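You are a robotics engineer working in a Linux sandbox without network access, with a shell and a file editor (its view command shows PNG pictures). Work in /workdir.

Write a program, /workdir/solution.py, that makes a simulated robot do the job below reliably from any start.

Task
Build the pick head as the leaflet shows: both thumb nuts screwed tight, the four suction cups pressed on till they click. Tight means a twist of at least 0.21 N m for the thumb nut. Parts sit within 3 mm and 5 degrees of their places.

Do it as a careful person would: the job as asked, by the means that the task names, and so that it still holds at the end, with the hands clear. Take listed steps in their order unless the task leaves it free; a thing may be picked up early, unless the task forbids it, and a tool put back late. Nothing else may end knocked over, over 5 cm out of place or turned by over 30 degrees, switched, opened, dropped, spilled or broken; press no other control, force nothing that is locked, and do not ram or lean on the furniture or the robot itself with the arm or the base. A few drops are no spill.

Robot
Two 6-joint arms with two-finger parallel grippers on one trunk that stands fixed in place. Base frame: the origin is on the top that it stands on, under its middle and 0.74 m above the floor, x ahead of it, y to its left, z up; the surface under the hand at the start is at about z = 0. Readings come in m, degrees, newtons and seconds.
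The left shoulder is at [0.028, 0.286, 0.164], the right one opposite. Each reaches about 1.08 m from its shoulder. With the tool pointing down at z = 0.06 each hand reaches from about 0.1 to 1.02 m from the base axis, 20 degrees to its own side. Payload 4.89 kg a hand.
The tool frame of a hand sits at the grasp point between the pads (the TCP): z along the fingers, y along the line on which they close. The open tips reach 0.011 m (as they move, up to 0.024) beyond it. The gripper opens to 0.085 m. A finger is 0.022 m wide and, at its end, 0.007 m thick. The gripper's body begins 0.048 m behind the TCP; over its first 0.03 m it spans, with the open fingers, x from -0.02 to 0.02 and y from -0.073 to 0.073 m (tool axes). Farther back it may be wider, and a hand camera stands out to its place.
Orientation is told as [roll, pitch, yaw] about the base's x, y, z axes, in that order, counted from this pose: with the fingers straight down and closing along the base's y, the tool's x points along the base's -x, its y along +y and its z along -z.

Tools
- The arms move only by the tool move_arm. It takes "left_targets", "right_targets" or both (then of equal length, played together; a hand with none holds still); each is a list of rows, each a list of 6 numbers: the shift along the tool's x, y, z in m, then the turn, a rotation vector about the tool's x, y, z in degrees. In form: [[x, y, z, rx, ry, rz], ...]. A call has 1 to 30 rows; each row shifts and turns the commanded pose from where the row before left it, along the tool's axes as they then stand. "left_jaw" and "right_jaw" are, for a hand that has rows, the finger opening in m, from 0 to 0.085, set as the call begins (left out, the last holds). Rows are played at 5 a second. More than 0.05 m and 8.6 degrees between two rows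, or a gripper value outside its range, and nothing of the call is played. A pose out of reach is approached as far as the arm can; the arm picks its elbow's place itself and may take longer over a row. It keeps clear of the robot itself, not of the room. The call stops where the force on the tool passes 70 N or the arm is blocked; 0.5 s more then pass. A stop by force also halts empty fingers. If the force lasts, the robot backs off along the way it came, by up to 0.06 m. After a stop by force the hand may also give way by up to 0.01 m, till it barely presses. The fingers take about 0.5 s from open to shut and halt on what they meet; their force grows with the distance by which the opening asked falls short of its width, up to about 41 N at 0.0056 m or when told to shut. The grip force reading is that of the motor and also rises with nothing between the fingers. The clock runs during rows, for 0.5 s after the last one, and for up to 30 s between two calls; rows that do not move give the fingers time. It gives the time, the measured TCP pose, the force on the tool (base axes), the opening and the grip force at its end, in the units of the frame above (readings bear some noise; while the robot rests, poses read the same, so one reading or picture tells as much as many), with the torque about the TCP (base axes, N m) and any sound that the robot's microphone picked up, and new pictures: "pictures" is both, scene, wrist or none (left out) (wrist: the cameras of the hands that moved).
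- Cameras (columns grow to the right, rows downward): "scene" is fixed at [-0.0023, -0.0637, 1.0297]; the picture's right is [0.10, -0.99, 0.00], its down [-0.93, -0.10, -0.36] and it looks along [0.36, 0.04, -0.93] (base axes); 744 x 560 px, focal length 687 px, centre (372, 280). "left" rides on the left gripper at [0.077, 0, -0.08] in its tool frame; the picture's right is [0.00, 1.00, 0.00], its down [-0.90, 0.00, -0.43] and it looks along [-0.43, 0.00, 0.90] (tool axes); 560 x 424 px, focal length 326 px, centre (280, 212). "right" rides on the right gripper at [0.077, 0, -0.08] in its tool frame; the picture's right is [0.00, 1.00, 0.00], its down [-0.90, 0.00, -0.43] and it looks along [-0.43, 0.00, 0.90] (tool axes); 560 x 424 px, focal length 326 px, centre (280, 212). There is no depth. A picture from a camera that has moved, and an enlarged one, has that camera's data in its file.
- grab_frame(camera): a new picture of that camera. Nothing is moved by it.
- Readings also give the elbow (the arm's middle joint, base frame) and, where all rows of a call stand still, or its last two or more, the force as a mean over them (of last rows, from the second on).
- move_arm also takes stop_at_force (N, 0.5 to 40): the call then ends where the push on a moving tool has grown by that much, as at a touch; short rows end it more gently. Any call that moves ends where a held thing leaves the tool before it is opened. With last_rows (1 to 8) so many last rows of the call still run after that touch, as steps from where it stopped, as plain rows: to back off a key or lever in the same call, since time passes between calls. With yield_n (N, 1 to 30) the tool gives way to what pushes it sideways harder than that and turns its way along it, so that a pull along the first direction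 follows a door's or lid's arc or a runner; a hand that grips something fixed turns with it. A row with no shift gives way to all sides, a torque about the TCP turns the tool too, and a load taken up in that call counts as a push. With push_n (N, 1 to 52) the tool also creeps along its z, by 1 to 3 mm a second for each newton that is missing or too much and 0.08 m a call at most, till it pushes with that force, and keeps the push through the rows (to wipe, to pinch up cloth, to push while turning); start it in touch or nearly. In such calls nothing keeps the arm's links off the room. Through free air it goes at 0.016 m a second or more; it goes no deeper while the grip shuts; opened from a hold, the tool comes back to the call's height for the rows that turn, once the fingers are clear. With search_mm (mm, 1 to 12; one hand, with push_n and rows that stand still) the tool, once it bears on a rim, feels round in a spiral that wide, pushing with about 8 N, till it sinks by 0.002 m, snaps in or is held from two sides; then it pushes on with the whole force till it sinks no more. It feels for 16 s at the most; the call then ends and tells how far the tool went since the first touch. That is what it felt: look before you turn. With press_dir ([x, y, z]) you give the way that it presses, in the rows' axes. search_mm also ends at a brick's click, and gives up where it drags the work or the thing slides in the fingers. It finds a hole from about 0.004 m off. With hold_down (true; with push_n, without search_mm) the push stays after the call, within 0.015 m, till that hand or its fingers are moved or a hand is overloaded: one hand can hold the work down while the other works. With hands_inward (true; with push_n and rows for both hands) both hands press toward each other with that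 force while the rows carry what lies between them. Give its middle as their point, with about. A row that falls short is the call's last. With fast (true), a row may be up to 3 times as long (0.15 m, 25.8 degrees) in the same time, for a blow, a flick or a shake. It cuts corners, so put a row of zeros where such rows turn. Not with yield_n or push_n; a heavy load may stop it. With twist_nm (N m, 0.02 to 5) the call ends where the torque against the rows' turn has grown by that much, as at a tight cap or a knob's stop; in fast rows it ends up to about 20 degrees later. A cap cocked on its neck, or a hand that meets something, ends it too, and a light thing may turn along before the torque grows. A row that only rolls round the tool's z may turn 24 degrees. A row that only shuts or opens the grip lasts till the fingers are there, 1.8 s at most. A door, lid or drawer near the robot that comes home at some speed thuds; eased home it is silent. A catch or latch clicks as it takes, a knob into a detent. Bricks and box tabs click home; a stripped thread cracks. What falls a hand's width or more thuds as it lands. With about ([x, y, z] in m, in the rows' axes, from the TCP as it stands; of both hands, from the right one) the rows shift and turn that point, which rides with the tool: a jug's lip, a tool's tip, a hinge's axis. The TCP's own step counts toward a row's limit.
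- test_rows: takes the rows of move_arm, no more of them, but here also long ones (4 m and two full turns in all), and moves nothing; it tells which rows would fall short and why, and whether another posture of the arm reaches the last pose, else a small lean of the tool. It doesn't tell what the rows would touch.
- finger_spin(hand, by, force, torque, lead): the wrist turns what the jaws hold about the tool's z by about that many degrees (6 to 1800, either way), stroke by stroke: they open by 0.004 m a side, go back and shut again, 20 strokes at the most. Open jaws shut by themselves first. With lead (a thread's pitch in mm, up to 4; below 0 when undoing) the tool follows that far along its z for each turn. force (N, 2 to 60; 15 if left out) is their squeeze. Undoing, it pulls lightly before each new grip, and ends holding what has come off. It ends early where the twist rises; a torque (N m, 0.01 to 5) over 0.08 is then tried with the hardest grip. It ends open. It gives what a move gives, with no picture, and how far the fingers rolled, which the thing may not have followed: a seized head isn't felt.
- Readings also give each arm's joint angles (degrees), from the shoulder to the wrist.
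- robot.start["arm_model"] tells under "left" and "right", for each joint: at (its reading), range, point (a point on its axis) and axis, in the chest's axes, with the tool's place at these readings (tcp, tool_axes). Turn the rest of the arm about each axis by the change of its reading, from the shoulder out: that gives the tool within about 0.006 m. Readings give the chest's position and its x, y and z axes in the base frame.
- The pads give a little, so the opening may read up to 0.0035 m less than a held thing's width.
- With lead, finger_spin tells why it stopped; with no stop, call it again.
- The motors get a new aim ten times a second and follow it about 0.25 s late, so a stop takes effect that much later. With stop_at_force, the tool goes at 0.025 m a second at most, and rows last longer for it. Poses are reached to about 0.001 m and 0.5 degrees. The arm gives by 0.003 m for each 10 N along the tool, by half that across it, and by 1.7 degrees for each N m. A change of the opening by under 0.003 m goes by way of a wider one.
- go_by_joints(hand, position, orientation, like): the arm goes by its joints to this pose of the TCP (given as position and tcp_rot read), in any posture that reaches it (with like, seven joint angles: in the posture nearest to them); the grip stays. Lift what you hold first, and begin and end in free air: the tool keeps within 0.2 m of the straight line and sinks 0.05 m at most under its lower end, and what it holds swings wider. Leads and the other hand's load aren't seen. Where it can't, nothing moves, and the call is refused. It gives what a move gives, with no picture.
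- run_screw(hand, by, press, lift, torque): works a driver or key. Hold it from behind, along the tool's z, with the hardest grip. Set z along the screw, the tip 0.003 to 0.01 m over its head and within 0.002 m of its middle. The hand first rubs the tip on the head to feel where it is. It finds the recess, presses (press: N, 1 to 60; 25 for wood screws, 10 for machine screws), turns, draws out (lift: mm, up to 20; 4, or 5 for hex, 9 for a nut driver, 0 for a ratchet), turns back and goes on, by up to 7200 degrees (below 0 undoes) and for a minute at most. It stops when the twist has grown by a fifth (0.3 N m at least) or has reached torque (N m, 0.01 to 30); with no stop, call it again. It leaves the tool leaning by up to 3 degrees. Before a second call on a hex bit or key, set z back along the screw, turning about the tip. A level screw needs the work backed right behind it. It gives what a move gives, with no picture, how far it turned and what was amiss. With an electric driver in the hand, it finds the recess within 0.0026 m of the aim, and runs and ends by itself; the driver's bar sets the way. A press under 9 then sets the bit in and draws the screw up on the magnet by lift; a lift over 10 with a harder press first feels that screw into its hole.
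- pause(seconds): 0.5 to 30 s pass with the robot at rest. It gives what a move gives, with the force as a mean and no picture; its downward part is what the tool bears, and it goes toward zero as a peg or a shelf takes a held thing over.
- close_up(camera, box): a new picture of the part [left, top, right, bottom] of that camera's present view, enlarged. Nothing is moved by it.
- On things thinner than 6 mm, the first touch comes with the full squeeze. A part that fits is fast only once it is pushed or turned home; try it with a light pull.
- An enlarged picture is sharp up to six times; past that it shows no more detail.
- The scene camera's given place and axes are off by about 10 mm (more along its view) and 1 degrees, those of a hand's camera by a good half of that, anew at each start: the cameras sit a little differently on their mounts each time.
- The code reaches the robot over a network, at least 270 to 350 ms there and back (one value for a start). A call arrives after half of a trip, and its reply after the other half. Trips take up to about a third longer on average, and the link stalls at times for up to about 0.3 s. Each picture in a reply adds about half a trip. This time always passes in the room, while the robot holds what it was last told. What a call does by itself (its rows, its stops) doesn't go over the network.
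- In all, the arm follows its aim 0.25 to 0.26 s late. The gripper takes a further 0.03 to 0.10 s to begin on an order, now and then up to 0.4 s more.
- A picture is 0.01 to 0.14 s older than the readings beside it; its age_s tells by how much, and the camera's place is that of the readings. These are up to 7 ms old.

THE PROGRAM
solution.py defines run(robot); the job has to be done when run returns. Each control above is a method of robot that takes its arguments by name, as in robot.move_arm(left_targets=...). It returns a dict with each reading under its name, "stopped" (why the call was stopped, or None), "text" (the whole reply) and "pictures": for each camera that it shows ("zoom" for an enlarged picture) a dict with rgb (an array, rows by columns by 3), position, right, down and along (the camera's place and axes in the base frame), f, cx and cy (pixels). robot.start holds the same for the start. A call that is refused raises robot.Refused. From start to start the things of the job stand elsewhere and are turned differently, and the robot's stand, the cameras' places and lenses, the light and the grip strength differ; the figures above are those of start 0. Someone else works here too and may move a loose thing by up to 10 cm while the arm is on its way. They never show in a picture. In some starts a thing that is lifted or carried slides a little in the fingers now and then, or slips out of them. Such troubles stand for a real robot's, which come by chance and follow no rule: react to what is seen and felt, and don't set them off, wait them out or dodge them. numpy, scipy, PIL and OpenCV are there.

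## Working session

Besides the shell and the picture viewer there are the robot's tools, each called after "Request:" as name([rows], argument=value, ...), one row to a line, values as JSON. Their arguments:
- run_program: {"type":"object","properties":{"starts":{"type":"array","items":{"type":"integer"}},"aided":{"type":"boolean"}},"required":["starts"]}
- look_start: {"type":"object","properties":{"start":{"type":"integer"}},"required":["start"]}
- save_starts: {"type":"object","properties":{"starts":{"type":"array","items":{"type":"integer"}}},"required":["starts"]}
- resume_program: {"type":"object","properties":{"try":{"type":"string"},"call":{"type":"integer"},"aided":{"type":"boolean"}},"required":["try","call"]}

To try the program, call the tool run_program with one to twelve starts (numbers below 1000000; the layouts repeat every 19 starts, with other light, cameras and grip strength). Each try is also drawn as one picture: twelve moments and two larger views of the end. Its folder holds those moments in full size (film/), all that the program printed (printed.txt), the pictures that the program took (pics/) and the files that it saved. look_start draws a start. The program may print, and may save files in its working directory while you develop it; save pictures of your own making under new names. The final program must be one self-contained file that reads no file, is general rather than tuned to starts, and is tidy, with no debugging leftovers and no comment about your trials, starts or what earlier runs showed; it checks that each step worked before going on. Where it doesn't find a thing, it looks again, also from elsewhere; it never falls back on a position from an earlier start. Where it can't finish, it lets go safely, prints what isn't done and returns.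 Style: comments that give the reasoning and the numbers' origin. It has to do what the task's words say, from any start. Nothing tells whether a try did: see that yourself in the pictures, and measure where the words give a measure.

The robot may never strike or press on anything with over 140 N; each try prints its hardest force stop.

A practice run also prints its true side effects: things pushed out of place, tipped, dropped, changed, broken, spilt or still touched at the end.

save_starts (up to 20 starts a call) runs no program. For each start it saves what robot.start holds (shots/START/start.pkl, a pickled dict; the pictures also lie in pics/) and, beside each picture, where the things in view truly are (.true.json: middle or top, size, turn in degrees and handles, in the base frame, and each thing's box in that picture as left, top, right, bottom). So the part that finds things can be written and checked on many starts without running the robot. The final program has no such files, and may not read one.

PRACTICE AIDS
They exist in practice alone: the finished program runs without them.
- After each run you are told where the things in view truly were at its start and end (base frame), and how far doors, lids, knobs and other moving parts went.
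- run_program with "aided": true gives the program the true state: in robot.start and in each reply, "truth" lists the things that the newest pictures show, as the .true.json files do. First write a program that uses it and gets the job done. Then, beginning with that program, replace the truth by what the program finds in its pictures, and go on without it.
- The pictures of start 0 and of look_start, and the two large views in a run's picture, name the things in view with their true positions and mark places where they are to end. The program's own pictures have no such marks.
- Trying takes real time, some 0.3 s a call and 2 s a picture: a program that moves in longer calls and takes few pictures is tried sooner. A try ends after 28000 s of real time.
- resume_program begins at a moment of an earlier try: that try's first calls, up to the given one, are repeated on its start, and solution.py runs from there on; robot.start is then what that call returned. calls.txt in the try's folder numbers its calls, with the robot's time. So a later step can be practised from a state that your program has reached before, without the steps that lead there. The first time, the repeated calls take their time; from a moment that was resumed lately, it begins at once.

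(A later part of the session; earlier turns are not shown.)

```bash
cd /workdir && cat src/60_hand.py src/30_arm.py
```

```text
# -------------------------------------------------------------------- moving

# Raised high, with the shoulder swung back so that the other hand can reach in under it.
PARKED = np.radians([35, -5, 22, 60, 90, 0])
SELF_GAP = 0.035  # the arm's controller balks at some postures with less room than this
ROW_SHIFT, ROW_TURN = 0.045, math.radians(7.8)  # a little under the limits for one row
STILL = 2  # rows of rest before a picture, which may be 0.14 s old
TOUCH = 6  # newtons: ten times the force reading's noise


def straight(start, goal, stride=ROW_SHIFT):
    step = difference(goal, start)
    count = math.ceil(max(np.linalg.norm(step[:3]) / stride, np.linalg.norm(step[3:]) / ROW_TURN, 1))
    return [nudged(start, step * (i + 1) / count) for i in range(count)]


def travel_time(a, b):
    return (abs(a - b) * [3, 2.5, 2, 1.5, 1.5, 1.5]).max(-1)


class Hand:
    """One arm with its gripper and camera. While it works, the other one is parked."""

    def __init__(self, name, robot, readings, bench):
        self.name, self.robot, self.readings, self.bench = name, robot, readings, bench
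        self.linkage = Linkage(name, robot.start)
        self.parked_spheres = self.linkage.all_spheres(PARKED, WIDE_OPEN)
        self.other = None
        self.mount, self.bench_tint = CAMERA, 0.0
        self.aim, self.aim_age = self.pose, 1
        self.perch = self.aim[2, 3]  # the height at which its last free travel ended
        self.load, self.width = None, 0.0  # the held part, posed in the tool frame, and its width between the pads
        self.clicked = False
        self.mishaps = []  # postures from which something went wrong

    def reading(self, name):
        return self.readings[f"{self.name}_{name}"]

    @property
    def pose(self):
        return frame(tool_axes(*self.reading("tcp_rot")), self.reading("position"))

    @property
    def joints(self):
        return np.radians(np.delete(self.reading("joint angles"), 2))

    @property
    def opening(self):
        return self.reading("opening")

    @property
    def is_parked(self):
        return abs(self.joints - PARKED).max() < 0.05

    @property
    def held(self):
        return Thing(self.load.shape, self.pose @ self.load.pose)

    @property
    def overhead(self):
        """The way out after coming down to something."""
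        return shifted(self.aim, max(self.perch - self.aim[2, 3], 0) * UP)

    @property
    def has_grip(self):
        """Whether the opening suits the part's width; the pads give by up to 3.5 mm."""
        return -0.0045 < self.opening - self.width < 0.002

    def spheres(self):
        spheres = self.linkage.all_spheres(self.joints, round(self.opening, 3))
        return np.vstack([spheres, carry_spheres(self.held.pose, self.load.shape.spheres)]) if self.load else spheres

    def heed(self, reply, aim=None):
        """Takes in a reply. Rows count from the commanded pose, which can't be read; as each move
        ends about 0.5 mm off at random, it is estimated by a running mean."""
        self.readings.update(reply)
        self.clicked |= bool(re.search("heard:.*(snap|click)", reply["text"]))
        self.aim_age = 0 if aim is None else self.aim_age + 1
        if aim is None:
            self.aim = self.pose
        else:
            self.aim = nudged(aim, difference(self.pose, aim) / min(self.aim_age, 3))
        return reply

    def play(self, poses, jaw=None, rest=0, **options):
        """Runs through the poses and stays for some rows; the reply's "stopped" tells if it didn't."""
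        steps = [np.linalg.inv(before) @ after for before, after in itertools.pairwise([self.aim, *poses])]
        rows = [np.r_[step[:3, 3], np.degrees(rotvec(step[:3, :3]))].tolist() for step in steps] + [[0] * 6] * rest
        if jaw is not None:
            options[f"{self.name}_jaw"] = float(jaw)
        for i in range(0, len(rows), 30):
            reply = self.robot.move_arm(**{f"{self.name}_targets": rows[i:i + 30]}, **options)
            if "out of reach" in reply["text"]:
                self.heed(reply)
                self.mishaps.append(self.joints)
                raise OutOfReach(f"the {self.name} arm fell short")
            if reply["stopped"] or "push_n" in options:
                return self.heed(reply)
        return self.heed(reply, poses[-1] if len(poses) else self.aim)

    def move(self, goal, jaw=None, rest=0):
        """In a straight line, through what should be free air."""
        self.run_through(straight(self.aim, goal), jaw, rest)

    def run_through(self, poses, jaw=None, rest=0):
        if stopped := self.play(poses, jaw, rest)["stopped"]:
            raise Setback(f"the {self.name} arm stopped: {stopped}")

    def feel(self, goal, force=TOUCH):
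        """Creeps toward the goal; tells whether it touched something on the way."""
        return bool(self.play(straight(self.aim, goal, 0.004), stop_at_force=force)["stopped"])

    def press(self, force, **options):
        """Presses straight down, however the tool leans."""
        self.play([], rest=3, push_n=force, press_dir=(-self.aim[2, :3]).tolist(), **options)

    def set_jaw(self, jaw):
        self.play([], jaw, rest=1)

    def let_go(self, jaw=None):
        self.load = None
        self.set_jaw(jaw or min(self.opening + 0.008, WIDE_OPEN))
        self.move(self.overhead)

    def gaps(self, q, jaw):
        """For a stack of postures: the room to the robot itself, and to all else."""
        root, fore, wrist = self.linkage.spheres(q)
        tool = hand_spheres(round(jaw, 3))
        if self.load is not None:
            tool = np.vstack([tool, carry_spheres(self.load.pose, self.load.shape.spheres)])
        moving = np.concatenate([fore, wrist, carry_spheres(self.linkage.forward(q), tool)], -2)
        to_other = sphere_gap(np.concatenate([root, moving], -2), self.other.parked_spheres)
        return np.minimum(self.linkage.own_gap(q, round(jaw, 3)), to_other), self.bench.gap(moving)

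    def rows_between(self, a, b):
        """Postures on the straight way through joint space, each within one row of the last."""
        count = 1
        while True:
            q = np.linspace(a, b, count + 1)
            poses = self.linkage.forward(q)
            shift = np.linalg.norm(np.diff(poses[:, :3, 3], axis=0), axis=1).max()
            twist = Rotation.from_matrix(poses[1:, :3, :3] @ np.swapaxes(poses[:-1, :3, :3], 1, 2)).magnitude().max()
            excess = max(shift / ROW_SHIFT, twist / ROW_TURN, abs(q[1] - q[0]).max() / 0.3)
            if excess <= 1:
                return q[1:]
            count = math.ceil(count * excess)

    def route(self, goal, jaw):
        """A clear way to the goal posture, or None. Low ways come first: what slips out falls less far."""
        ends = np.array([self.joints, goal])
        own_room, end_room = self.gaps(ends, jaw)
        own_room = min(SELF_GAP, own_room.min() - 0.003)
        poses = self.linkage.forward(ends)
        in_front = frame(FINGERS_DOWN, (0.36, -0.15 * self.linkage.side, 0))
        for detour, height in itertools.product((False, True), (0, 0.1, 0.14, 0.2, 0.27, 0.34, 0.42)):
            stops = np.array([poses[0], *[in_front] * detour, poses[1]])
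            stops[:, 2, 3] = np.maximum(stops[:, 2, 3], height)
            q, able = self.linkage.inverse(stops)
            if detour:
                q[1, 5] = ends[:, 5].mean()
            if able.all():
                corners = [ends[0], *q, ends[1]]
                legs = [self.rows_between(a, b) for a, b in itertools.pairwise(corners) if abs(a - b).max() > 1e-4]
                path = np.vstack(legs or [ends[1]])
                own_gap, gap = self.gaps(path, jaw)
                # 15 mm of room are wanted, but near an end that has less, only a steady gain on the way aside.
                away = np.linalg.norm(self.linkage.forward(path)[:, None, :2, 3] - poses[:, :2, 3], axis=-1)
                room = np.minimum(0.015, (end_room - 0.002 + 0.1 * away).min(1))
                if own_gap.min() >= own_room and (gap >= room).all():
                    return path
        return None

    def follow(self, path, jaw=None, rest=0):
        try:
            self.run_through(self.linkage.forward(path), jaw, rest)
        finally:
            self.perch = self.aim[2, 3]

    def travel(self, goal, jaw=None, rest=0):
        self.other.park()
        q, able = self.linkage.inverse(goal)
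        path = self.route(q, max(self.opening, jaw or 0)) if able else None
        if path is None:
            raise OutOfReach(f"there is no clear way for the {self.name} arm")
        self.follow(path, jaw, rest)

    def park(self):
        if not self.is_parked:
            path = self.route(PARKED, self.opening)
            if path is None:
                raise OutOfReach(f"there is no clear way to park the {self.name} arm")
            self.follow(path)

    def effort(self, q):
        """Roughly the seconds that it takes to get to each posture, parking the other arm included."""
        return travel_time(q, self.joints) + 5 * (not self.other.is_parked)

    def wariness(self, q):
        """An added cost for postures like those from which something went wrong."""
        return sum(15 * np.exp(-(abs(q - bad).max(-1) / 0.4) ** 2) for bad in self.mishaps)

    def picture(self, picture):
        return View(self, self.pose, cv2.GaussianBlur(picture["rgb"], (0, 0), 0.7), picture["f"],
                    np.array([picture["cx"], picture["cy"]]) - 0.5,
                    np.vstack([self.spheres(), self.other.spheres(), MAST]))

    def look(self):
        reply = self.robot.grab_frame(camera=self.name)
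        view = self.picture(reply["pictures"][self.name])
        # The bench's blue fills most of a view; its tint differs from camera to camera.
        blues = blueness(view.rgb)[view.clear]
        blues = blues[(blues > 0.15) & (blues < 0.75)]
        if len(blues) > 0.25 * view.clear.size:
            self.bench_tint = float(np.median(blues))
        return view

    def zoom(self, view, point, radius):
        """An enlargement of the present view round a point. Past six times it would gain nothing."""
        size = np.array(view.rgb.shape[1::-1])
        half = size / 2 * np.clip(2 * radius / view.grain(point) / size[1], 1 / 6, 1)
        middle = np.clip(view.project(point), half, size - half)
        box_ = np.rint(np.r_[middle - half, middle + half]).astype(int).tolist()
        return self.picture(self.robot.close_up(camera=self.name, box=box_)["pictures"]["zoom"])

    def measure_load(self, view):
        """Corrects how the held part sits in the fingers, where it may have slid.

        One camera judges distance poorly, so a bolder guess has to fit clearly better: the part has
        kept its place, or slid the way its weight pulls, or shifted and turned anyhow between the pads.
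        """
        held, tool, shape = self.held, self.pose, self.load.shape
        zoom = [replace(self.zoom(view, held.middle, shape.radius + 0.012), robot=np.empty((0, 4)))]
        half, tip = self.width / 2 + 0.0063, tip_reach(self.width)
        fingers = [Thing(FINGER, tool @ frame(place=(0, y, tip))) for y in (-half, half)]
        level = unit(np.cross(tool[:3, 1], UP))
        axes = np.c_[level, tool[:3, 1], np.cross(level, tool[:3, 1])]
        tilted = [posed(shape, held.middle, turn(axes[:, 1], tilt) @ held.pose[:3, :3])
                  for tilt in span(24, math.degrees(min(0.07, 0.0025 / shape.radius)))]
        finder = Finder(zoom, held.middle, shape.radius + 0.012, fingers)
        kept = likeness(fit(held, zoom, spread(0.00015, 0.3), fingers, (0.5, 0.25)), zoom, fingers), held
        slid = finder.among([held], shifts((0, 0, 0.012), axes), spread((0.00015, 0.0003, 0.003), 0.3, axes))
        turned = finder.among(tilted, shifts((0.01, 0, 0.012), axes), spread((0.002, 0.0003, 0.003), (0.3, 4, 0.3), axes))
        options = [kept, *((like - doubt, seen) for (like, seen), doubt in ((slid, 0.08), (turned, 0.16)) if like > FAINT)]
        self.load.pose = np.linalg.inv(tool) @ max(options, key=first)[1].pose


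def look_at(hands, target, distance, slant=25, unlike=()):
    """Takes a view of the target from about that distance and slant, with one of the hands.

    It picks the handiest place with a free line of sight, turned away from the views in `unlike`.
    """
    options = []
    choices = grid((1, 1.3, 1.7), {slant, 0, 25, 45}, range(0, 360, 15))
    axes = np.array([tool_axes(0, 25.5 - s, yaw) for _, s, yaw in choices])
    eyes = target - distance * choices[:, :1] * (axes @ CAMERA[:3, 2])
    poses = np.array([frame(a, eye - a @ CAMERA[:3, 3]) for a, eye in zip(axes, eyes)])
    drawback = 20 * (choices[:, 0] - 1) + 0.2 * abs(choices[:, 1] - slant)
    for view in unlike:
        apart = Rotation.from_matrix(axes @ view.tool[:3, :3].T).magnitude()
        drawback += 20 * np.maximum(0, 1 - apart / math.radians(90))
    for hand in hands:
        q, able = hand.linkage.inverse(poses)
        cost = drawback + hand.effort(q) + hand.wariness(q)
        options += [(cost[i], hand, q[i], eyes[i]) for i in np.flatnonzero(able)]
    for _, hand, q, eye in sorted(options, key=first):
        sight = chain(target + 0.03 * unit(eye - target), eye, 0.0, 24)
        robot = np.vstack([*hand.linkage.spheres(q), hand.other.parked_spheres, MAST])
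        own_gap, gap = hand.gaps(q[None], WIDE_OPEN)
        if own_gap[0] < SELF_GAP or gap[0] < 0.02 or sphere_gap(sight, robot) < 0.01:
            continue
        try:
            hand.travel(hand.linkage.forward(q), None if hand.load else WIDE_OPEN, STILL)
        except OutOfReach:
            continue
        return hand.look()
    raise OutOfReach("there is no place to look from")
# ------------------------------------------------------------ the robot's shape

FINGERS_DOWN = np.diag([-1.0, 1.0, -1.0])  # the tool's axes when its angles read zero
# The hand camera's nominal place; its axes are the picture's right, down and along.
CAMERA = frame(turn(Y, -25.5) @ turn(UP, 90), (0.077, 0, -0.08))
WIDE_OPEN = 0.085
PAD_HALF_WIDTH = 0.011
FINGER = Shape("finger", [box(23, 14, -50, 0.5)])  # its end, a little oversize, from the tip backward


def tool_axes(roll, pitch, yaw):
    return Rotation.from_euler("xyz", [roll, pitch, yaw], degrees=True).as_matrix() @ FINGERS_DOWN


def tip_reach(jaw):
    """How far the tips lie beyond the TCP: they swing on 57 mm links, 11 mm out when open."""
    return math.sqrt(0.05715 ** 2 - (jaw / 2 - 0.0049) ** 2) - 0.0323


def palm_spheres(jaw):
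    """The gripper without its fingers' ends, in the tool frame; after the data sheet and side views of it."""
    tip, half = tip_reach(jaw), jaw / 2
    parts = [chain((0, 0, -0.065), (0, 0, -0.085), 0.024, 2),
             chain((0, 0, -0.115), (0, 0, -0.145), 0.040, 2),
             chain((0.05, 0, -0.120), (0.083, 0, -0.105), 0.024, 2),  # camera on its stalk
             chain((-0.042, 0, -0.100), (-0.042, 0, -0.115), 0.021, 2)]  # connector box
    for side in (-1, 1):
        knuckle = (0, side * (0.047 + jaw / 10), -0.072)
        parts += [chain((0, side * (half + 0.010), tip - 0.050), knuckle, 0.015, 5),
                  chain((0, side * (half + 0.004), tip - 0.058), (0, side * 0.015, -0.066), 0.020, 3),
                  chain(knuckle, (0, side * 0.025, -0.088), 0.018, 3)]
    return np.vstack(parts)


@functools.cache
def hand_spheres(jaw):
    """The whole gripper, coarsely, for free travel."""
    tip, middle = tip_reach(jaw), jaw / 2 + 0.006
    return np.vstack([palm_spheres(jaw),
                      *(chain((0, y, tip - 0.008), (0, y, tip - 0.04), 0.013, 4) for y in (-middle, middle))])


def jaw_for(width, margin):
    """The opening with which to come down over a part that may be off by the margin."""
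    return width + 2 * (margin + 0.002)


@functools.cache
def grip_spheres(width, jaw):
    """The room that the gripper needs to shut on a part from that opening; the fingers as exact points."""
    tip, wide = tip_reach(width), PAD_HALF_WIDTH
    pads = grid(np.linspace(-wide, wide, 7), np.outer([-1, 1], [width / 2 + 0.002, jaw / 2 + 0.007]).flat,
                tip - np.array([0, 4, 9, 15, 22, 30, 38]) * MM)
    backs = grid(np.linspace(-wide + 0.002, wide - 0.002, 5), [-jaw / 2 - 0.0135, jaw / 2 + 0.0135],
                 tip - np.array([7, 12, 18, 26, 34, 42]) * MM)
    points = np.vstack([pads, backs])
    return np.vstack([palm_spheres(jaw), np.c_[points, np.zeros(len(points))]])


# The robot's own mast between the arms: foot, bracket and pole.
MAST = np.vstack([chain((0, 0, 0.01), (0, 0, 0.05), 0.05, 2),
                  chain((-0.04, 0, 0.115), (0.035, 0, 0.115), 0.032, 3),
                  chain((0, 0, 0.14), (0, 0, 0.86), 0.02, 25)])


class Linkage:
    """Kinematics of one arm, elbow up. The left arm is the right one's mirror image."""

    # Link lengths, as the distances between the axes in robot.start["arm_model"].
    UPPER, FORE, ASIDE, WRIST, HAND = 0.425, 0.392, 0.134, 0.100, 0.242

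    def __init__(self, name, start):
        model = start["arm_model"][name]
        self.side = 1 if name == "right" else -1
        self.base = np.add(model["point"][0], start["chest position"])
        limits = np.radians(np.delete(model["range"], 2, axis=0))  # the third entry is no joint
        self.limits = limits + np.radians([1.0, -1.0])

    def _plane(self, swing):
        cos, sin, zero = np.cos(swing), np.sin(swing), np.zeros_like(swing)
        return np.stack([cos, self.side * sin, zero], -1), np.stack([-sin, self.side * cos, zero], -1)

    def _skeleton(self, q):
        out, across = self._plane(q[..., 0])
        lift, bend, tip, sway = (q[..., i, None] for i in range(1, 5))
        elbow = self.base + self.UPPER * (np.sin(lift) * out + np.cos(lift) * UP)
        wrist = elbow + self.FORE * (np.sin(lift + bend) * out + np.cos(lift + bend) * UP)
        lean = lift + bend - tip
        link = np.cos(lean) * out - np.sin(lean) * UP
        z = np.cos(sway) * across - np.sin(sway) * (np.sin(lean) * out + np.cos(lean) * UP)
        return across, elbow, wrist, link, z

    def forward(self, q):
        across, _, wrist, link, z = self._skeleton(q)
        x = -np.cos(q[..., 5:]) * link - self.side * np.sin(q[..., 5:]) * np.cross(z, link)
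        place = wrist + self.ASIDE * across + self.WRIST * link + self.HAND * z
        pose = np.zeros(q.shape[:-1] + (4, 4))
        pose[..., :3, :], pose[..., 3, 3] = np.stack([x, np.cross(z, x), z, place], -1), 1
        return pose

    def inverse(self, pose):
        """Joint angles for (a stack of) tool poses, and whether the arm can take them."""
        x, z = pose[..., :3, 0], pose[..., :3, 2]
        centre = pose[..., :3, 3] - self.HAND * z - self.base
        radius = np.hypot(centre[..., 0], centre[..., 1])
        swing = (np.arctan2(self.side * centre[..., 1], centre[..., 0])
                 - np.arcsin(self.ASIDE / np.maximum(radius, self.ASIDE)))
        out, across = self._plane(swing)
        sway = np.arccos(np.clip((z * across).sum(-1), -1, 1))
        lean = np.arctan2(-(z * out).sum(-1), -z[..., 2])
        link = np.cos(lean)[..., None] * out - np.sin(lean)[..., None] * UP
        wrist = centre - self.WRIST * link
        ahead, above = (wrist * out).sum(-1), wrist[..., 2]
        cos_bend = (ahead ** 2 + above ** 2 - self.UPPER ** 2 - self.FORE ** 2) / (2 * self.UPPER * self.FORE)
        bend = np.arccos(np.clip(cos_bend, -1, 1))
        lift = np.arctan2(ahead, above) - np.arctan2(self.FORE * np.sin(bend),
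                                                     self.UPPER + self.FORE * np.cos(bend))
        roll = self.side * np.arctan2(-(x * np.cross(z, link)).sum(-1), -(x * link).sum(-1))
        q = np.stack([swing, lift, bend, lift + bend - lean, sway, roll], -1)
        # The last three terms keep clear of the singular postures of shoulder, elbow and wrist.
        able = (((q > self.limits[:, 0]) & (q < self.limits[:, 1])).all(-1)
                & (radius > self.ASIDE + 0.015) & (cos_bend < 0.97) & (np.sin(sway) > 0.3))
        return q, able

    def spheres(self, q):
        """The links as spheres: (pedestal and upper arm, elbow and forearm, wrist)."""
        across, elbow, wrist, link, z = self._skeleton(q)
        base = np.broadcast_to(self.base, across.shape)
        corner = wrist + self.ASIDE * across
        centre = corner + self.WRIST * link
        root = [chain(base - 0.15 * UP, base - 0.12 * UP, 0.072, 2),
                chain(base - 0.08 * UP, base + 0.01 * UP, 0.062, 3),
                chain(base + 0.04 * across, base + 0.15 * across, 0.062, 4),
                chain(base + 0.138 * across, elbow + 0.138 * across, 0.055, 12)]
        fore = [chain(elbow + 0.02 * across, elbow + 0.15 * across, 0.06, 4),
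                chain(elbow + 0.007 * across, wrist + 0.007 * across, 0.043, 12)]
        hand = [chain(wrist - 0.005 * across, corner, 0.042, 5),
                chain(corner - 0.015 * link, centre, 0.042, 4),
                chain(centre - 0.02 * z, centre + 0.08 * z, 0.042, 4)]
        return [np.concatenate(links, -2) for links in (root, fore, hand)]

    def all_spheres(self, q, jaw):
        return np.concatenate([*self.spheres(q), carry_spheres(self.forward(q), hand_spheres(jaw))], -2)

    def own_gap(self, q, jaw):
        """How far the moving links stay from this arm's other links and from the mast."""
        root, fore, wrist = self.spheres(q)
        gripper = carry_spheres(self.forward(q), hand_spheres(jaw))
        hand = np.concatenate([wrist, gripper], -2)
        return np.min([sphere_gap(hand, root), sphere_gap(gripper, fore),
                       sphere_gap(np.concatenate([root, fore, hand], -2), MAST)], axis=0)
```

```bash
cd /workdir && cat dev/tail_log.py dev/tail_drop.py dev/off.py dev/t14.py dev/lg.sh dev/ev.py dev/ed.py; cat dev/t19.py
```

```text
# ---- dev only
import pickle as _pk, time as _tm, traceback as _tb, builtins as _bi
_log = open('log.txt', 'w', buffering=1); _ev = open('events.pkl', 'wb'); _S = {'n': 0, 'job': None, 'calls': 0}
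def _t(): return _S['job'].hands[0].readings['time_s'] if _S['job'] else 0
def L(*a): _bi.print(f"[{_t():6.1f} c{_S['calls']}]", *a, file=_log)
def print(*a): L(*a); _bi.print(f"[{_t():.0f}]", *a)
def _pp(t): return f"{t.shape.name.split()[-1]} {(t.middle*1000).round(1)} t{angle(t.axis,UP):.1f}"
def _ev_save(tag, views, thing, others, start=None):
    _S['n'] += 1
    _pk.dump(dict(n=_S['n'], tag=tag, t=_t(), views=[(v.hand.name, v.hand.mount, v.hand.bench_tint, v.tool, cv2.imencode('.png', v.rgb)[1], v.focal, v.centre, v.robot.astype(np.float32)) for v in views],
                  thing=(thing.shape.name, thing.pose), start=start, others=[(o.shape.name, o.pose) for o in others]), _ev); _ev.flush()
    return _S['n']
_fit = fit
def fit(thing, views, tie, others=(), *g, **k):
    r = _fit(thing, views, tie, others, *g, **k)
    who = _tb.extract_stack(limit=4); names = [f.name for f in who]
    if 'among' not in names[-3:] and 'sight_body' not in names and not (names[-2] in ('pick',) and r.axis[2] < -.9 and likeness(r, views, others) < .4) and not (names[-2] == 'sight_on_body' and _S.setdefault('k', [0]).append(0) is None and len(_S['k']) % 3 != 2):
        d = difference(r.pose, thing.pose); tag = '/'.join(names[-3:-1])
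        L(f"  #{_ev_save(tag, views, r, others, thing.pose)} {tag} {_pp(r)} d{(d[:3]*1000).round(1)} {np.degrees(d[3:]).round(1)} L{likeness(r, views, others):.2f}")
    return r
_among = Finder.among
def among(self, guesses, moves, tie, count=2):
    like, r = _among(self, guesses, moves, tie, count); who = _tb.extract_stack(limit=2)[0].name
    if who == 'measure_load':
        g = guesses[len(guesses) // 2]; L(f"      guess {len(guesses)} d{((r.middle - g.middle) * 1000).round(1)} t{angle(r.axis, g.axis):.1f} L{like:.2f}")
    elif who == 'anyhow':
        L(f"  #{_ev_save('search', self.views, r, self.others, r.middle)} search {_pp(r)} L{like:.2f}")
    elif like > .45: L(f"  spot {_pp(r)} L{like:.2f}")
    return like, r
Finder.among = among
np.set_printoptions(suppress=True)
def _wrap(cls, name):
    f = getattr(cls, name)
    def g(self, *a, **k):
        def s(x):
            if isinstance(x, Thing): return _pp(x)
            if isinstance(x, Stance): return f"{x.hand.name} {(x.pose[:3,3]*1000).round()} lean{angle(-x.pose[:3,2],UP):.0f} jaw{x.jaw*1000:.0f} f{x.flaw:.0f}" + (f" w{x.grip.width*1000:.0f} gf{x.grip.flaw:.0f}" if x.grip else "")
            if isinstance(x, np.ndarray) and x.shape == (3,): return str((x*1000).round())
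            return ''
        L(name, *filter(None, map(s, a))); return f(self, *a, **k)
    setattr(cls, name, g)
for _n in ('pick', 'insert', 'set_down', 'tighten', 'recover', 'finish'): _wrap(Job, _n)
for _n in ('examine', 'review', 'search_all', 'survey', 'spot_parts', 'refind_body'): _wrap(Lookout, _n)
_record = Bench.record
def _rec(self, part):
    T = [t for t in _S.get('truth', ()) if t['name'] == part.shape.name]
    if T and (angle(part.axis, UP) > 3 or _t() > 200):
        t = min(T, key=lambda t: math.dist(t['centre'], part.middle)); L(f"  record {_pp(part)} err {((part.middle - t['centre']) * 1000).round(1)} true tilt {t['tilt']}")
    _record(self, part)
Bench.record = _rec
_recover = Job.recover
def _rcv(self):
    B = self.bench; _pk.dump(dict(h=B.ground.height.astype('f'), things=[[(t.shape.name, t.pose) for t in ts] for ts in ([B.body], B.fixtures, B.loose, B.fitted)], readings={k: v for k, v in self.hands[0].readings.items() if k not in ('pictures', 'truth')}), open(f'state{int(_t())}.pkl', 'wb'))
    _recover(self)
Job.recover = _rcv
class _R:
    def __init__(s, r): s.r = r; s.Refused = r.Refused; s.start = r.start
    def __getattr__(s, k):
        f = getattr(s.r, k)
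        def g(**a):
            rep = f(**a); _S['calls'] += 1
            if rep.get('truth'): _S['truth'] = rep['truth']
            if k in ('move_arm', 'finger_spin', 'pause'):
                h = a.get('hand') or ('left' if 'left_targets' in a else 'right')
                keep = [x[:160] for x in rep['text'].split('\n') if not x.startswith(('left_', 'right_', 'chest', 'time_s', 'truth', 'left joints', 'right joints'))]
                o = {q: v for q, v in a.items() if 'targets' not in q and q not in ('press_dir', 'hand')}
                if keep or set(o) - {h + '_jaw'} or o.get(h + '_jaw') == 0:
                    L(f"    {k} {h[0]} {o} at {(np.array(rep[h+'_position'])*1000).round(1)} {rep[h+'_tcp_rot']} op{rep[h+'_opening']*1000:.1f} F{rep[h+'_wrist_force']} T{rep[h+'_wrist_torque'][2]}", *keep)
            return rep
        return g
_init = Job.__init__
def _i(self, robot): _init(self, robot); _S['job'] = self
Job.__init__ = _i
_run = run
def run(robot):
    t0 = _tm.time()
    try: _run(_R(robot))
    except Exception: print(_tb.format_exc()[-900:])
    J = _S['job']; print('fitted', len(J.bench.fitted), 'real', round(_tm.time() - t0), 'cpu', round(_tm.process_time()), 'calls', _S['calls'])


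# ---- dev only: practise the recovery by letting each part go once
_rng = np.random.default_rng(); _pick = Job.pick
def _pk2(self, part, targets, stance):
    _pick(self, part, targets, stance); h = self.hand; key = (part.shape.name, len(self.bench.fitted))
    if key in _S.setdefault('dropped', set()) or _rng.random() > 0.8 and part.shape is not PLATE: _S['dropped'].add(key); return
    _S['dropped'].add(key)
    if _rng.random() < 0.3 and (s := plan_place(h, targets)):
        path = h.route(h.linkage.inverse(s.hover)[0], h.opening)
        if path is not None: h.follow(path[:_rng.integers(1, len(path) + 1)])
    h.move(nudged(h.aim, np.r_[0, 0, 0, _rng.normal(0, 0.02 if part.shape is PLATE else 0.13, 2), 0]))
    h.play([shifted(h.aim, np.r_[_rng.normal(0, .008, 2), 0.005])], h.width + 0.008, fast=True); h.set_jaw(0)
    raise Setback(f'DROP {part.shape.name}')
Job.pick = _pk2
Job.slack_nuts = lambda self: []
def print(*a):
    L(*a)
    if 'DROP' not in a[0]: _bi.print(f"[{_t():.0f}]", *a)
"""offline helpers"""
import sys,glob,pickle,time,types
import numpy as np, cv2
src=''.join(open(f).read() for f in sorted(glob.glob('/workdir/src/*.py')))
S=types.ModuleType('S'); sys.modules['S']=S; exec(compile(src,'solution_src','exec'),S.__dict__); open('/tmp/solution_src','w').write(src)
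from S import *
np.set_printoptions(precision=4,suppress=True,linewidth=190)
class FH:
    def __init__(s,name): s.name=name; s.mount=CAMERA.copy(); s.bench_tint=0.4
def oldview(f,hands,r=None,mask=True):
    d=pickle.load(open(f,'rb')); k=list(d['pictures'])[0]; p=d['pictures'][k]
    if r: d=pickle.load(open(r[1],'rb')); k=r[0]
    tool=frame(tool_axes(*d[k+'_tcp_rot']),d[k+'_position'])
    sp=carry_spheres(tool,hand_spheres(round(d[k+'_opening'],3))) if mask else np.zeros((0,4))
    return View(hands[k],tool,cv2.GaussianBlur(p['rgb'],(0,0),0.7),p['f'],np.array([p['cx'],p['cy']])-.5,sp)
def draw(v,things,sc=2,others=(),dim=True):
    im=v.rgb.copy()
    if dim: im[~v.clear]=im[~v.clear]//2+60
    im=cv2.resize(im,None,fx=sc,fy=sc,interpolation=cv2.INTER_CUBIC)[...,::-1].copy()
    for t in things:
        if t.shape.marks is None and not isinstance(t.shape,Turned): continue
        for u in v.project(carry(t.pose,v.marks(t,[o for o in others if o is not t])[:,0])):
            cv2.circle(im,tuple(np.round((u+.5)*sc-.5).astype(int)),1 if sc>1 else 0,(0,255,0),-1)
    return im
def mont(ims,cols,name='/workdir/pics/m.png'):
    h=max(i.shape[0] for i in ims); w=max(i.shape[1] for i in ims)
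    W=np.zeros((h*((len(ims)+cols-1)//cols),w*cols,3),np.uint8)
    for j,i in enumerate(ims): W[j//cols*h:j//cols*h+i.shape[0],j%cols*w:j%cols*w+i.shape[1]]=i
    cv2.imwrite(name,W)
def pp(t): return f"{t.shape.name:13s} {(t.middle*1000).round(1)} tilt {angle(t.axis,UP):.1f} yaw {np.degrees(np.arctan2(t.pose[1,0],t.pose[0,0])):.2f}"
def load(n):
    f=sorted(glob.glob(f'/workdir/runs/*_start{n}/survey.pkl'))[-1]; d=pickle.load(open(f,'rb'))
    H={h:FH(h) for h in('left','right')}
    for h in H: H[h].mount=d['mount'][h]; H[h].bench_tint=d['tint'][h]
    d['V']=[View(H[v[0]],*v[1:]) for v in d['views']]; d['H']=H; d['B']=Thing(BODY,d['body'])
    return d
def heightmap(g,sc=2):
    lv=np.searchsorted(g.LEVELS,g.height-1e-6); im=cv2.applyColorMap((lv*19).astype(np.uint8),cv2.COLORMAP_TURBO); im[g.height==0]=(255,255,255)
    return cv2.resize(im[::-1,::-1],None,fx=sc,fy=sc,interpolation=cv2.INTER_NEAREST)
SH={s.name:s for s in(BODY,RACK,BOARD,REST,PLATE,BUSH,STEM,NUT,CUP)}
FEET=[(0.06,0.42),(0.06,-0.42)]
def fixed(n): return [Thing(SH[a],b) for a,b in pickle.load(open(f'/workdir/dev/fix{n}.pkl','rb'))]
def near_truth(d,p):
    t=min((t for t in d['truth'] if t['name'] in('guide bush','nozzle stem','thumb nut','suction cup')),key=lambda t:math.dist(t['centre'][:2],p[:2])); return t,math.dist(t['centre'][:2],p[:2])
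def events(run):
    out={}
    with open(f'/workdir/runs/{run}/events.pkl','rb') as f:
        while True:
            try: e=pickle.load(f)
            except Exception: break
            out[e['n']]=e
    return out
def unpack(e):
    vs=[]
    for name,mount,tint,tool,png,focal,centre,robot in e['views']:
        h=FH(name); h.mount=mount; h.bench_tint=tint; vs.append(View(h,tool,cv2.imdecode(png,1),focal,centre,robot.astype(float)))
    return vs,Thing(SH[e['thing'][0]],e['thing'][1]),[Thing(SH[a],b) for a,b in e['others']]
def overlay(v,t,others=(),size=400,zoom=1.25,marks=True):
    c=v.project(t.middle); r=zoom*t.shape.radius/v.grain(t.middle); k=size/(2*r)
    A=np.array([[k,0,size/2-k*c[0]],[0,k,size/2-k*c[1]]]); im=cv2.warpAffine(v.rgb[...,::-1],A,(size,size),flags=cv2.INTER_CUBIC)
    if marks:
        for u in v.project(carry(t.pose,v.marks(t,others)[:,0])): cv2.circle(im,tuple(np.round((A@[*u,1])*16).astype(int)),16,(0,255,0),-1,cv2.LINE_AA,4)
    return im
from off import *
import types
class Rb:
    Refused=Exception
def mkjob(n):
    d=load(n); r=Rb(); r.start=d['start']; J=Job(r); B=J.bench
    for h in J.hands:
        h.mount=d['mount'][h.name]; h.bench_tint=d['tint'][h.name]
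        q=np.degrees(PARKED); h.readings[h.name+'_joint angles']=np.insert(q,2,0)
    K=fixed(n); B.body=K[0]; B.fixtures=[K[1],K[2],K[4]]; B.loose=[K[3]]
    return J,d
if __name__=='__main__':
  for n in map(int,sys.argv[1:]):
    J,d=mkjob(n); B=J.bench; t0=time.time(); ex=[]
    J.lookout.examine=lambda p,s: ex.append(s[0].name[-4:]+str((p*1000).round().astype(int))+("*" if near_truth(d,p)[1]<.03 else ""))
    J.lookout.spot_parts(d['V'],J.lookout.area()); o=[]
    for p in B.loose[1:]:
        t,dist=near_truth(d,p.middle); e=(p.middle-t['centre'])*1000
        if t['name']!=p.shape.name or abs(e).max()>1.6 or t['tilt']: o.append(f"{p.shape.name}/{t['name']} {e.round(1)} t{t['tilt']}")
    print(n,len(B.loose)-1,f'{time.time()-t0:.1f}s',o,ex)
    pickle.dump([(k.shape.name,k.pose) for k in B.loose],open(f'/workdir/dev/loose{n}.pkl','wb'))
#!/bin/bash
# lg.sh run from to : condensed log
awk -v a=${2:-0} -v b=${3:-99999} '{t=substr($0,2,7)+0} t>=a && t<=b' runs/$1/log.txt | grep -v -E "${4:-XXXX}" | sed -E 's/  +/ /g; s/move_arm //; s/stop_at_force/saf/; s/^\[ ?([0-9]+)\.[0-9] c[0-9]+\]/\1/; s/the commanded pose.*//' | cut -c1-${W:-170}
from off import *
ims=[]; size=int(sys.argv[1]); cols=int(sys.argv[2])
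for a in sys.argv[3:]:
    if '_' in a: E=events(a); continue
    e=E[int(a.rstrip('r'))]; vs,t,o=unpack(e)
    for v in vs:
        im=overlay(v,t,o,size,marks=a[-1]!='r'); cv2.putText(im,a,(4,16),0,.55,(0,255,255),1); ims.append(im)
mont(ims,cols)
def sub(f,a,b,n=1):
    f='/workdir/'+f; s=open(f).read(); assert s.count(a)>=1,(f,a); open(f,'w').write(s.replace(a,b) if n==0 else s.replace(a,b,n))
def between(f,a,b,new):
    f='/workdir/'+f; s=open(f).read(); i=s.index(a); j=s.index(b,i) if b else len(s); open(f,'w').write(s[:i]+new+s[j:])
from off import *
import S
cases=[('012_start1',5,(.153,.097,.029),0),('012_start1',6,(.2065,.1667,.029),0),('012_start10',5,(.480,.193,.029),0),('012_start10',6,(.203,-.015,.029),0),('012_start10',7,(.352,.121,.008),98),('011_start10',4,(.352,.121,.008),98),('011_start10',28,(.201,.039,.0135),0),
 ('012_start1',7,None,0),('012_start1',9,None,0),('012_start10',8,None,0)]
Ev={r:events(r) for r in {c[0] for c in cases}}
for S.FLOOR in map(float,sys.argv[1:]):
    o=[]; t0=time.time()
    for run,n,p,tilt in cases:
        e=Ev[run][n]; vs,t,oth=unpack(e)
        place=e['start']; top = max([0, *(thing.corners()[..., 2].max() for thing in oth if thing.distance(place) < 0.02)]); spots = [np.r_[place[:2], z] for z in np.arange(0, top + 0.006, 0.012) if -0.06 < z - place[2] < 0.015]; l,r=Finder(vs,place,.07,oth).anyhow(t.shape,spots); o.append(len(spots))
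        ok='neg' if p is None else 'ok' if math.dist(r.middle,p)<.002 and abs(angle(r.axis,UP)-tilt)<3 else 'BAD'
        o.append(f'{ok}{l:.2f}')
    print(S.FLOOR,*o,round(time.time()-t0))
```

```bash
cd /workdir && dev/lg.sh 016_start23 1200 1700 'head pan|guess' | head -90; echo; ls runs/016_start23 runs/016_start23/pics | head -40
```

```text
1205 #144 track_body/confirm body [229.5 5.3 35.5] t0.0 d[-0.2 0.3 0. ] [ 0. 0. -0.] L0.83
1205 #145 check_seat/sight_on_body cup [229.3 -12.9 81. ] t0.5 d[-0. -0.2 0.1] [ 0.4 -0.4 -0. ] L0.80
1205 record cup [229.3 -12.9 81. ] t0.5 err [-0.7 0.1 0. ] true tilt 0
1205 pick cup [ 109.3 -162.8 8.9] t0.0 left [ 109. -163. 27.] lean0 jaw30 f10 w18 gf4
1209 #146 pick/confirm cup [ 109.5 -162.7 8.9] t0.0 d[0.2 0.1 0. ] [ 0. -0. -6.1] L0.81
1209 #147 g/pick cup [ 108.1 -163.3 8.9] t180.0 d[-1.4 -0.6 0. ] [ 0. -0. 0.] L0.40
1211 l {'saf': 6} at [ 109.5 -162.5 27.2] [0.0, 0.1, -173.7] op30.2 F[-0.4, 0.5, 0.8] T-0.01
1216 l {'left_jaw': 0.0} at [ 109.5 -162.5 27.2] [0.0, 0.1, -173.7] op16.2 F[-0.2, 0.2, -0.1] T-0.01
1219 l {'fast': True, 'left_jaw': 0.026000000000000002} at [ 103.5 -162.5 96.6] [6.4, 6.0, -173.3] op26.1 F[0.4, -0.1, -0.2] T-0.02
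1221 l {'left_jaw': 0.0} at [ 103.5 -162.5 96.6] [6.4, 6.0, -173.3] op0.0 F[-0.6, 0.6, -0.2] T0.02
1222 setback: DROP suction cup
1222 recover
1224 review [ 106. -164. 79.]
1237 spot_parts
1237 spot cup [ 159.2 -144.5 8.9] t0.0 L0.48
1237 examine [ 158. -145. 8.]
1246 #148 search cup [ 161.7 -145.3 3.2] t36.7 L0.48
1246 pick cup [ 371.4 -149.6 8.9] t0.0 left [ 371. -150. 27.] lean0 jaw30 f5 w18 gf4
1252 #149 pick/confirm cup [ 371.7 -149.1 8.9] t0.0 d[0.3 0.5 0. ] [ 0. -0. -4.1] L0.79
1252 #150 g/pick cup [ 370.1 -149. 8.9] t180.0 d[-1.5 0.1 -0. ] [-0. -0. -2.3] L0.42
1255 l {'saf': 6} at [ 371.4 -149.4 26.6] [-0.2, 0.0, 166.7] op30.3 F[-0.4, 0.4, 0.2] T0.02
1259 l {'left_jaw': 0.0} at [ 371.4 -149.4 26.7] [-0.2, 0.0, 166.7] op16.4 F[-0.1, 0.3, -0.5] T-0.01
1261 insert
1265 #151 approach/measure_load cup [229.5 23.2 145.2] t0.4 d[-0.4 -0.3 0.4] [ 0.2 -0.2 -0. ] L0.67
1265 #152 track_body/confirm body [229.7 4.9 35.5] t0.0 d[ 0.2 -0.5 0. ] [ 0. 0. -0.] L0.92
1267 l {'saf': 6} at [229.5 22.3 98.1] [0.0, -0.1, -135.1] op16.4 F[-0.4, 1.1, 2.6] T0.0 heard: snap
1273 #153 track_body/confirm body [229.3 4.8 35.5] t0.0 d[-0.4 -0. 0. ] [ 0. 0. -0.] L0.86
1273 #154 check_seat/sight_on_body cup [229.4 22.3 81.7] t0.5 d[ 0.1 -0.4 0.8] [ 0.4 -0.3 -0. ] L0.78
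1273 record cup [229.4 22.3 81.7] t0.5 err [-0.6 0.3 0.7] true tilt 0
1273 search_all
1382 spot_parts
1382 examine [ 159. -144. 8.]
1393 #155 search cup [ 163.3 -144.9 1.2] t21.5 L0.45
1393 search_all
1471 spot_parts
1471 examine [ 159. -144. 8.]
1489 #156 search cup [ 160.5 -143.2 -4.6] t5.2 L0.49
1489 search_all
1557 spot_parts
1557 examine [ 156. -144. 8.]
1567 #157 search cup [ 161.5 -145.3 3.1] t36.9 L0.48
1567 examine [189. -84. 52.]
1576 #158 search cup [195.2 -59.6 0.8] t85.5 L0.32
1576 examine [198. -66. 64.]
1585 #159 search cup [229.3 -48.3 81.4] t1.0 L0.73
1585 record cup [229.3 -48.3 81.4] t1.0 err [ 0.3 -0.3 0.4] true tilt 0
1585 pick cup [229.3 -48.3 81.4] t1.0 left [229. -48. 96.] lean1 jaw22 f13 w18 gf1
1594 #160 pick/confirm cup [229. -48.4 81.4] t1.0 d[-0.2 -0.1 -0. ] [ 0. 0. -1.4] L0.77
1594 #161 g/pick cup [227.7 -49.3 81.4] t179.0 d[-1.3 -0.9 -0. ] [ 0. 0. -2.8] L0.43
1598 l {'saf': 6} at [228.1 -49.4 96.7] [0.3, 1.0, -142.5] op21.9 F[-0.8, 0.7, -0.1] T-0.01
1602 l {'left_jaw': 0.0} at [228.2 -49.4 96.7] [0.3, 1.0, -142.5] op16.3 F[-0.4, 0.8, 0.3] T-0.05
1603 l {} at [228.3 -49.1 161.2] [0.3, 1.0, -142.5] op16.3 F[0.0, 0.3, 0.2] T0.0 heard: pop
1607 l {'fast': True, 'left_jaw': 0.026000000000000002} at [225.8 16.5 167.3] [-2.6, -5.5, -127.7] op26.2 F[-0.4, -0.4, -1.1] T-0.01
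1609 l {'left_jaw': 0.0} at [225.8 16.5 167.3] [-2.6, -5.5, -127.7] op0.1 F[0.3, 0.6, -0.2] T0.0
1610 setback: DROP suction cup
1610 recover
1612 review [225. 17. 152.]
1622 #162 track_body/confirm body [229.3 4.8 35.5] t0.0 d[-0. -0. -0.] [-0. 0. -0.] L0.89
1622 spot_parts
1622 spot cup [100.6 29.5 8.9] t0.0 L0.52
1622 record cup [100.6 29.5 8.9] t0.0 err [ 1.6 -1.5 0.9] true tilt 86
1622 pick cup [100.6 29.5 8.9] t0.0 left [102. 34. 28.] lean15 jaw30 f26 w18 gf7
1629 #163 pick/confirm cup [100.7 29.1 8.9] t0.0 d[ 0.1 -0.4 -0. ] [-0. 0. 1.7] L0.55
1629 #164 g/pick cup [100.1 28.8 8.9] t180.0 d[-0.6 -0.3 -0. ] [-0. 0. 1.2] L0.46
1629 setback: there is no clear way for the left arm
1629 recover
1635 review [101. 30. 9.]
1649 #165 track_body/confirm body [229.3 4.7 35.5] t0.0 d[ 0.1 -0.1 0. ] [ 0. -0. -0.1] L0.97
1649 #166 review/confirm cup [99.4 30.1 8.9] t0.0 d[-1.3 1. -0. ] [-0. 0. 0.] L0.52
1649 spot_parts
1649 pick cup [99.4 30.1 8.9] t0.0 left [107. 38. 29.] lean30 jaw30 f21 w18 gf11
1657 #167 pick/confirm cup [99.8 31.2 8.9] t0.0 d[ 0.4 1.1 -0. ] [0. 0. 0.1] L0.26
1657 setback: a suction cup isn't where it was
1657 recover
1660 review [99. 30. 9.]
1672 #168 track_body/confirm body [229.4 5.2 35.5] t0.0 d[ 0. 0.5 -0. ] [ 0. -0. 0.] L0.97
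1672 spot_parts
1672 spot cup [105.4 29.6 8.9] t0.0 L0.49
1672 examine [100. 31. 8.]
1684 #169 search cup [99.3 30.8 0.6] t39.5 L0.58
1684 record cup [99.3 30.8 0.6] t39.5 err [ 0.3 -0.2 -7.4] true tilt 86
1684 pick cup [99.3 30.8 0.6] t39.5 left [100. 31. 28.] lean10 jaw30 f43 w18 gf20
1689 #170 pick/confirm cup [99.2 31.9 0.6] t39.5 d[0.4 1.9 0. ] [ 0. 0. -9.2] L0.76
1689 #171 g/pick cup [99.1 32.1 0.6] t140.5 d[0.2 1.1 0. ] [-0. 0. 9.4] L0.51
1689 setback: the suction cup needs another grip
1689 recover
1693 review [99. 31. 1.]

runs/016_start23:
calls.txt
events.pkl
film
film.png
log.txt
pics
printed.txt
solution.py
state1036.pkl
state1062.pkl
state1222.pkl
state1610.pkl
state1629.pkl
state1657.pkl
state1689.pkl
state1713.pkl
state173.pkl
state1737.pkl
state1761.pkl
state1785.pkl
state1808.pkl
state254.pkl
state335.pkl
state470.pkl
state598.pkl
state678.pkl
state737.pkl
state817.pkl
state959.pkl

runs/016_start23/pics:
000_left.json
000_left.png
000_right.json
000_right.png
000_scene.json
000_scene.png
008_left.json
008_left.png
```

```bash
cd /workdir && dev/lg.sh 016_start26 700 1000 'head pan|guess' | head -70
```

```text
703 #64 pick/confirm stem [378.1 350.3 29.3] t0.0 d[-0.4 0.5 -0. ] [ 0. -0. -0.6] L0.70
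703 #65 g/pick stem [376. 350.2 29.3] t180.0 d[-2.1 -0.1 0. ] [0. 0. 1.7] L0.51
713 insert
717 #66 approach/measure_load stem [279.9 -27. 119.9] t0.3 d[ 0.1 -0.1 0. ] [-0. -0.1 -0. ] L0.50
717 #67 track_body/confirm body [279.9 -45.5 35.5] t0.0 d[ 0. -0.5 0. ] [ 0. 0. -0.1] L0.95
727 #68 track_body/confirm body [280. -45.3 35.5] t0.0 d[0. 0.1 0. ] [0. 0. 0.1] L0.89
727 #69 check_seat/sight_on_body stem [280.6 -27.5 50. ] t0.2 d[ 0.5 -0.2 0.8] [-0.2 0.1 -0. ] L0.72
727 record stem [280.6 -27.5 50. ] t0.2 err [0.6 0.5 1. ] true tilt 0
727 pick stem [419. 167.6 9.1] t99.8 right [408. 142. 28.] lean40 jaw24 f33 w12 gf18
731 #70 pick/confirm stem [420. 166.8 9.1] t99.8 d[ 2.3 -1.4 0. ] [-0. 0. -2.7] L0.54
731 #71 g/pick stem [421.8 168.8 9.1] t80.2 d[ 3. 1.4 -0. ] [-0. 0. 2.7] L0.24
742 insert
748 #72 approach/measure_load stem [280.9 -99.3 116.6] t0.2 d[-0.1 -0. -0. ] [-0. 0.1 0. ] L0.09
748 #73 track_body/confirm body [280.3 -40.1 35.5] t0.0 d[0.4 5.2 0. ] [-0. -0. 0.1] L0.64
771 setback: the nozzle stem didn't go in
771 recover
774 insert
776 #74 approach/measure_load stem [280.6 -94.6 118.3] t0.1 d[ 0.1 0. -0.1] [ 0.1 -0. -0. ] L0.37
776 #75 track_body/confirm body [280.7 -43.4 35.5] t0.0 d[ 0.4 -3.3 0. ] [-0. -0. 0.1] L0.72
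785 #76 track_body/confirm body [280.6 -43.2 35.5] t0.0 d[-0.1 0.2 0. ] [-0. -0. -0.1] L0.73
785 #77 check_seat/sight_on_body stem [280.2 -97.6 50.1] t0.3 d[-0.3 -0.2 0.9] [ 0.3 -0.1 -0. ] L0.54
785 record stem [280.2 -97.6 50.1] t0.3 err [0.2 1.4 1.1] true tilt 0
785 pick stem [197.2 206. 8.8] t98.0 right [224. 207. 28.] lean38 jaw24 f37 w12 gf18
793 #78 pick/confirm stem [197.3 206. 8.8] t98.0 d[ 0.1 -0.1 0. ] [ 0. -0. 0.1] L0.55
793 #79 g/pick stem [194.9 205.5 8.8] t82.0 d[-2.3 -0.4 -0. ] [ 0. -0. 0.1] L0.29
804 setback: the right arm stopped: stopped in row 2 (right hand): the held thing left the tool; 
804 recover
806 review [198. 207. 73.]
820 spot_parts
820 examine [187. 208. 8.]
829 #80 search stem [184.2 205.8 13.6] t117.8 L0.31
829 examine [265. 139. 40.]
840 #81 search stem [268.6 136.6 26.4] t149.3 L0.33
840 examine [265. 220. 40.]
854 #82 search stem [267.6 220.6 23.1] t155.4 L0.33
854 examine [265. 262. 40.]
867 #83 search stem [268.6 262.4 26. ] t148.8 L0.33
867 examine [265. 181. 40.]
879 #84 search stem [270. 179.9 24.4] t150.7 L0.33
879 search_all
997 spot_parts
997 examine [189. 210. 8.]
```

```bash
cd /workdir/dev && OMP_NUM_THREADS=1 python3 ev.py 380 4 016_start26 80r 80 016_start23 169r 169 170r 170 148r 166r && ls ../runs/016_start23/pics | wc -l
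```

```text
682
```

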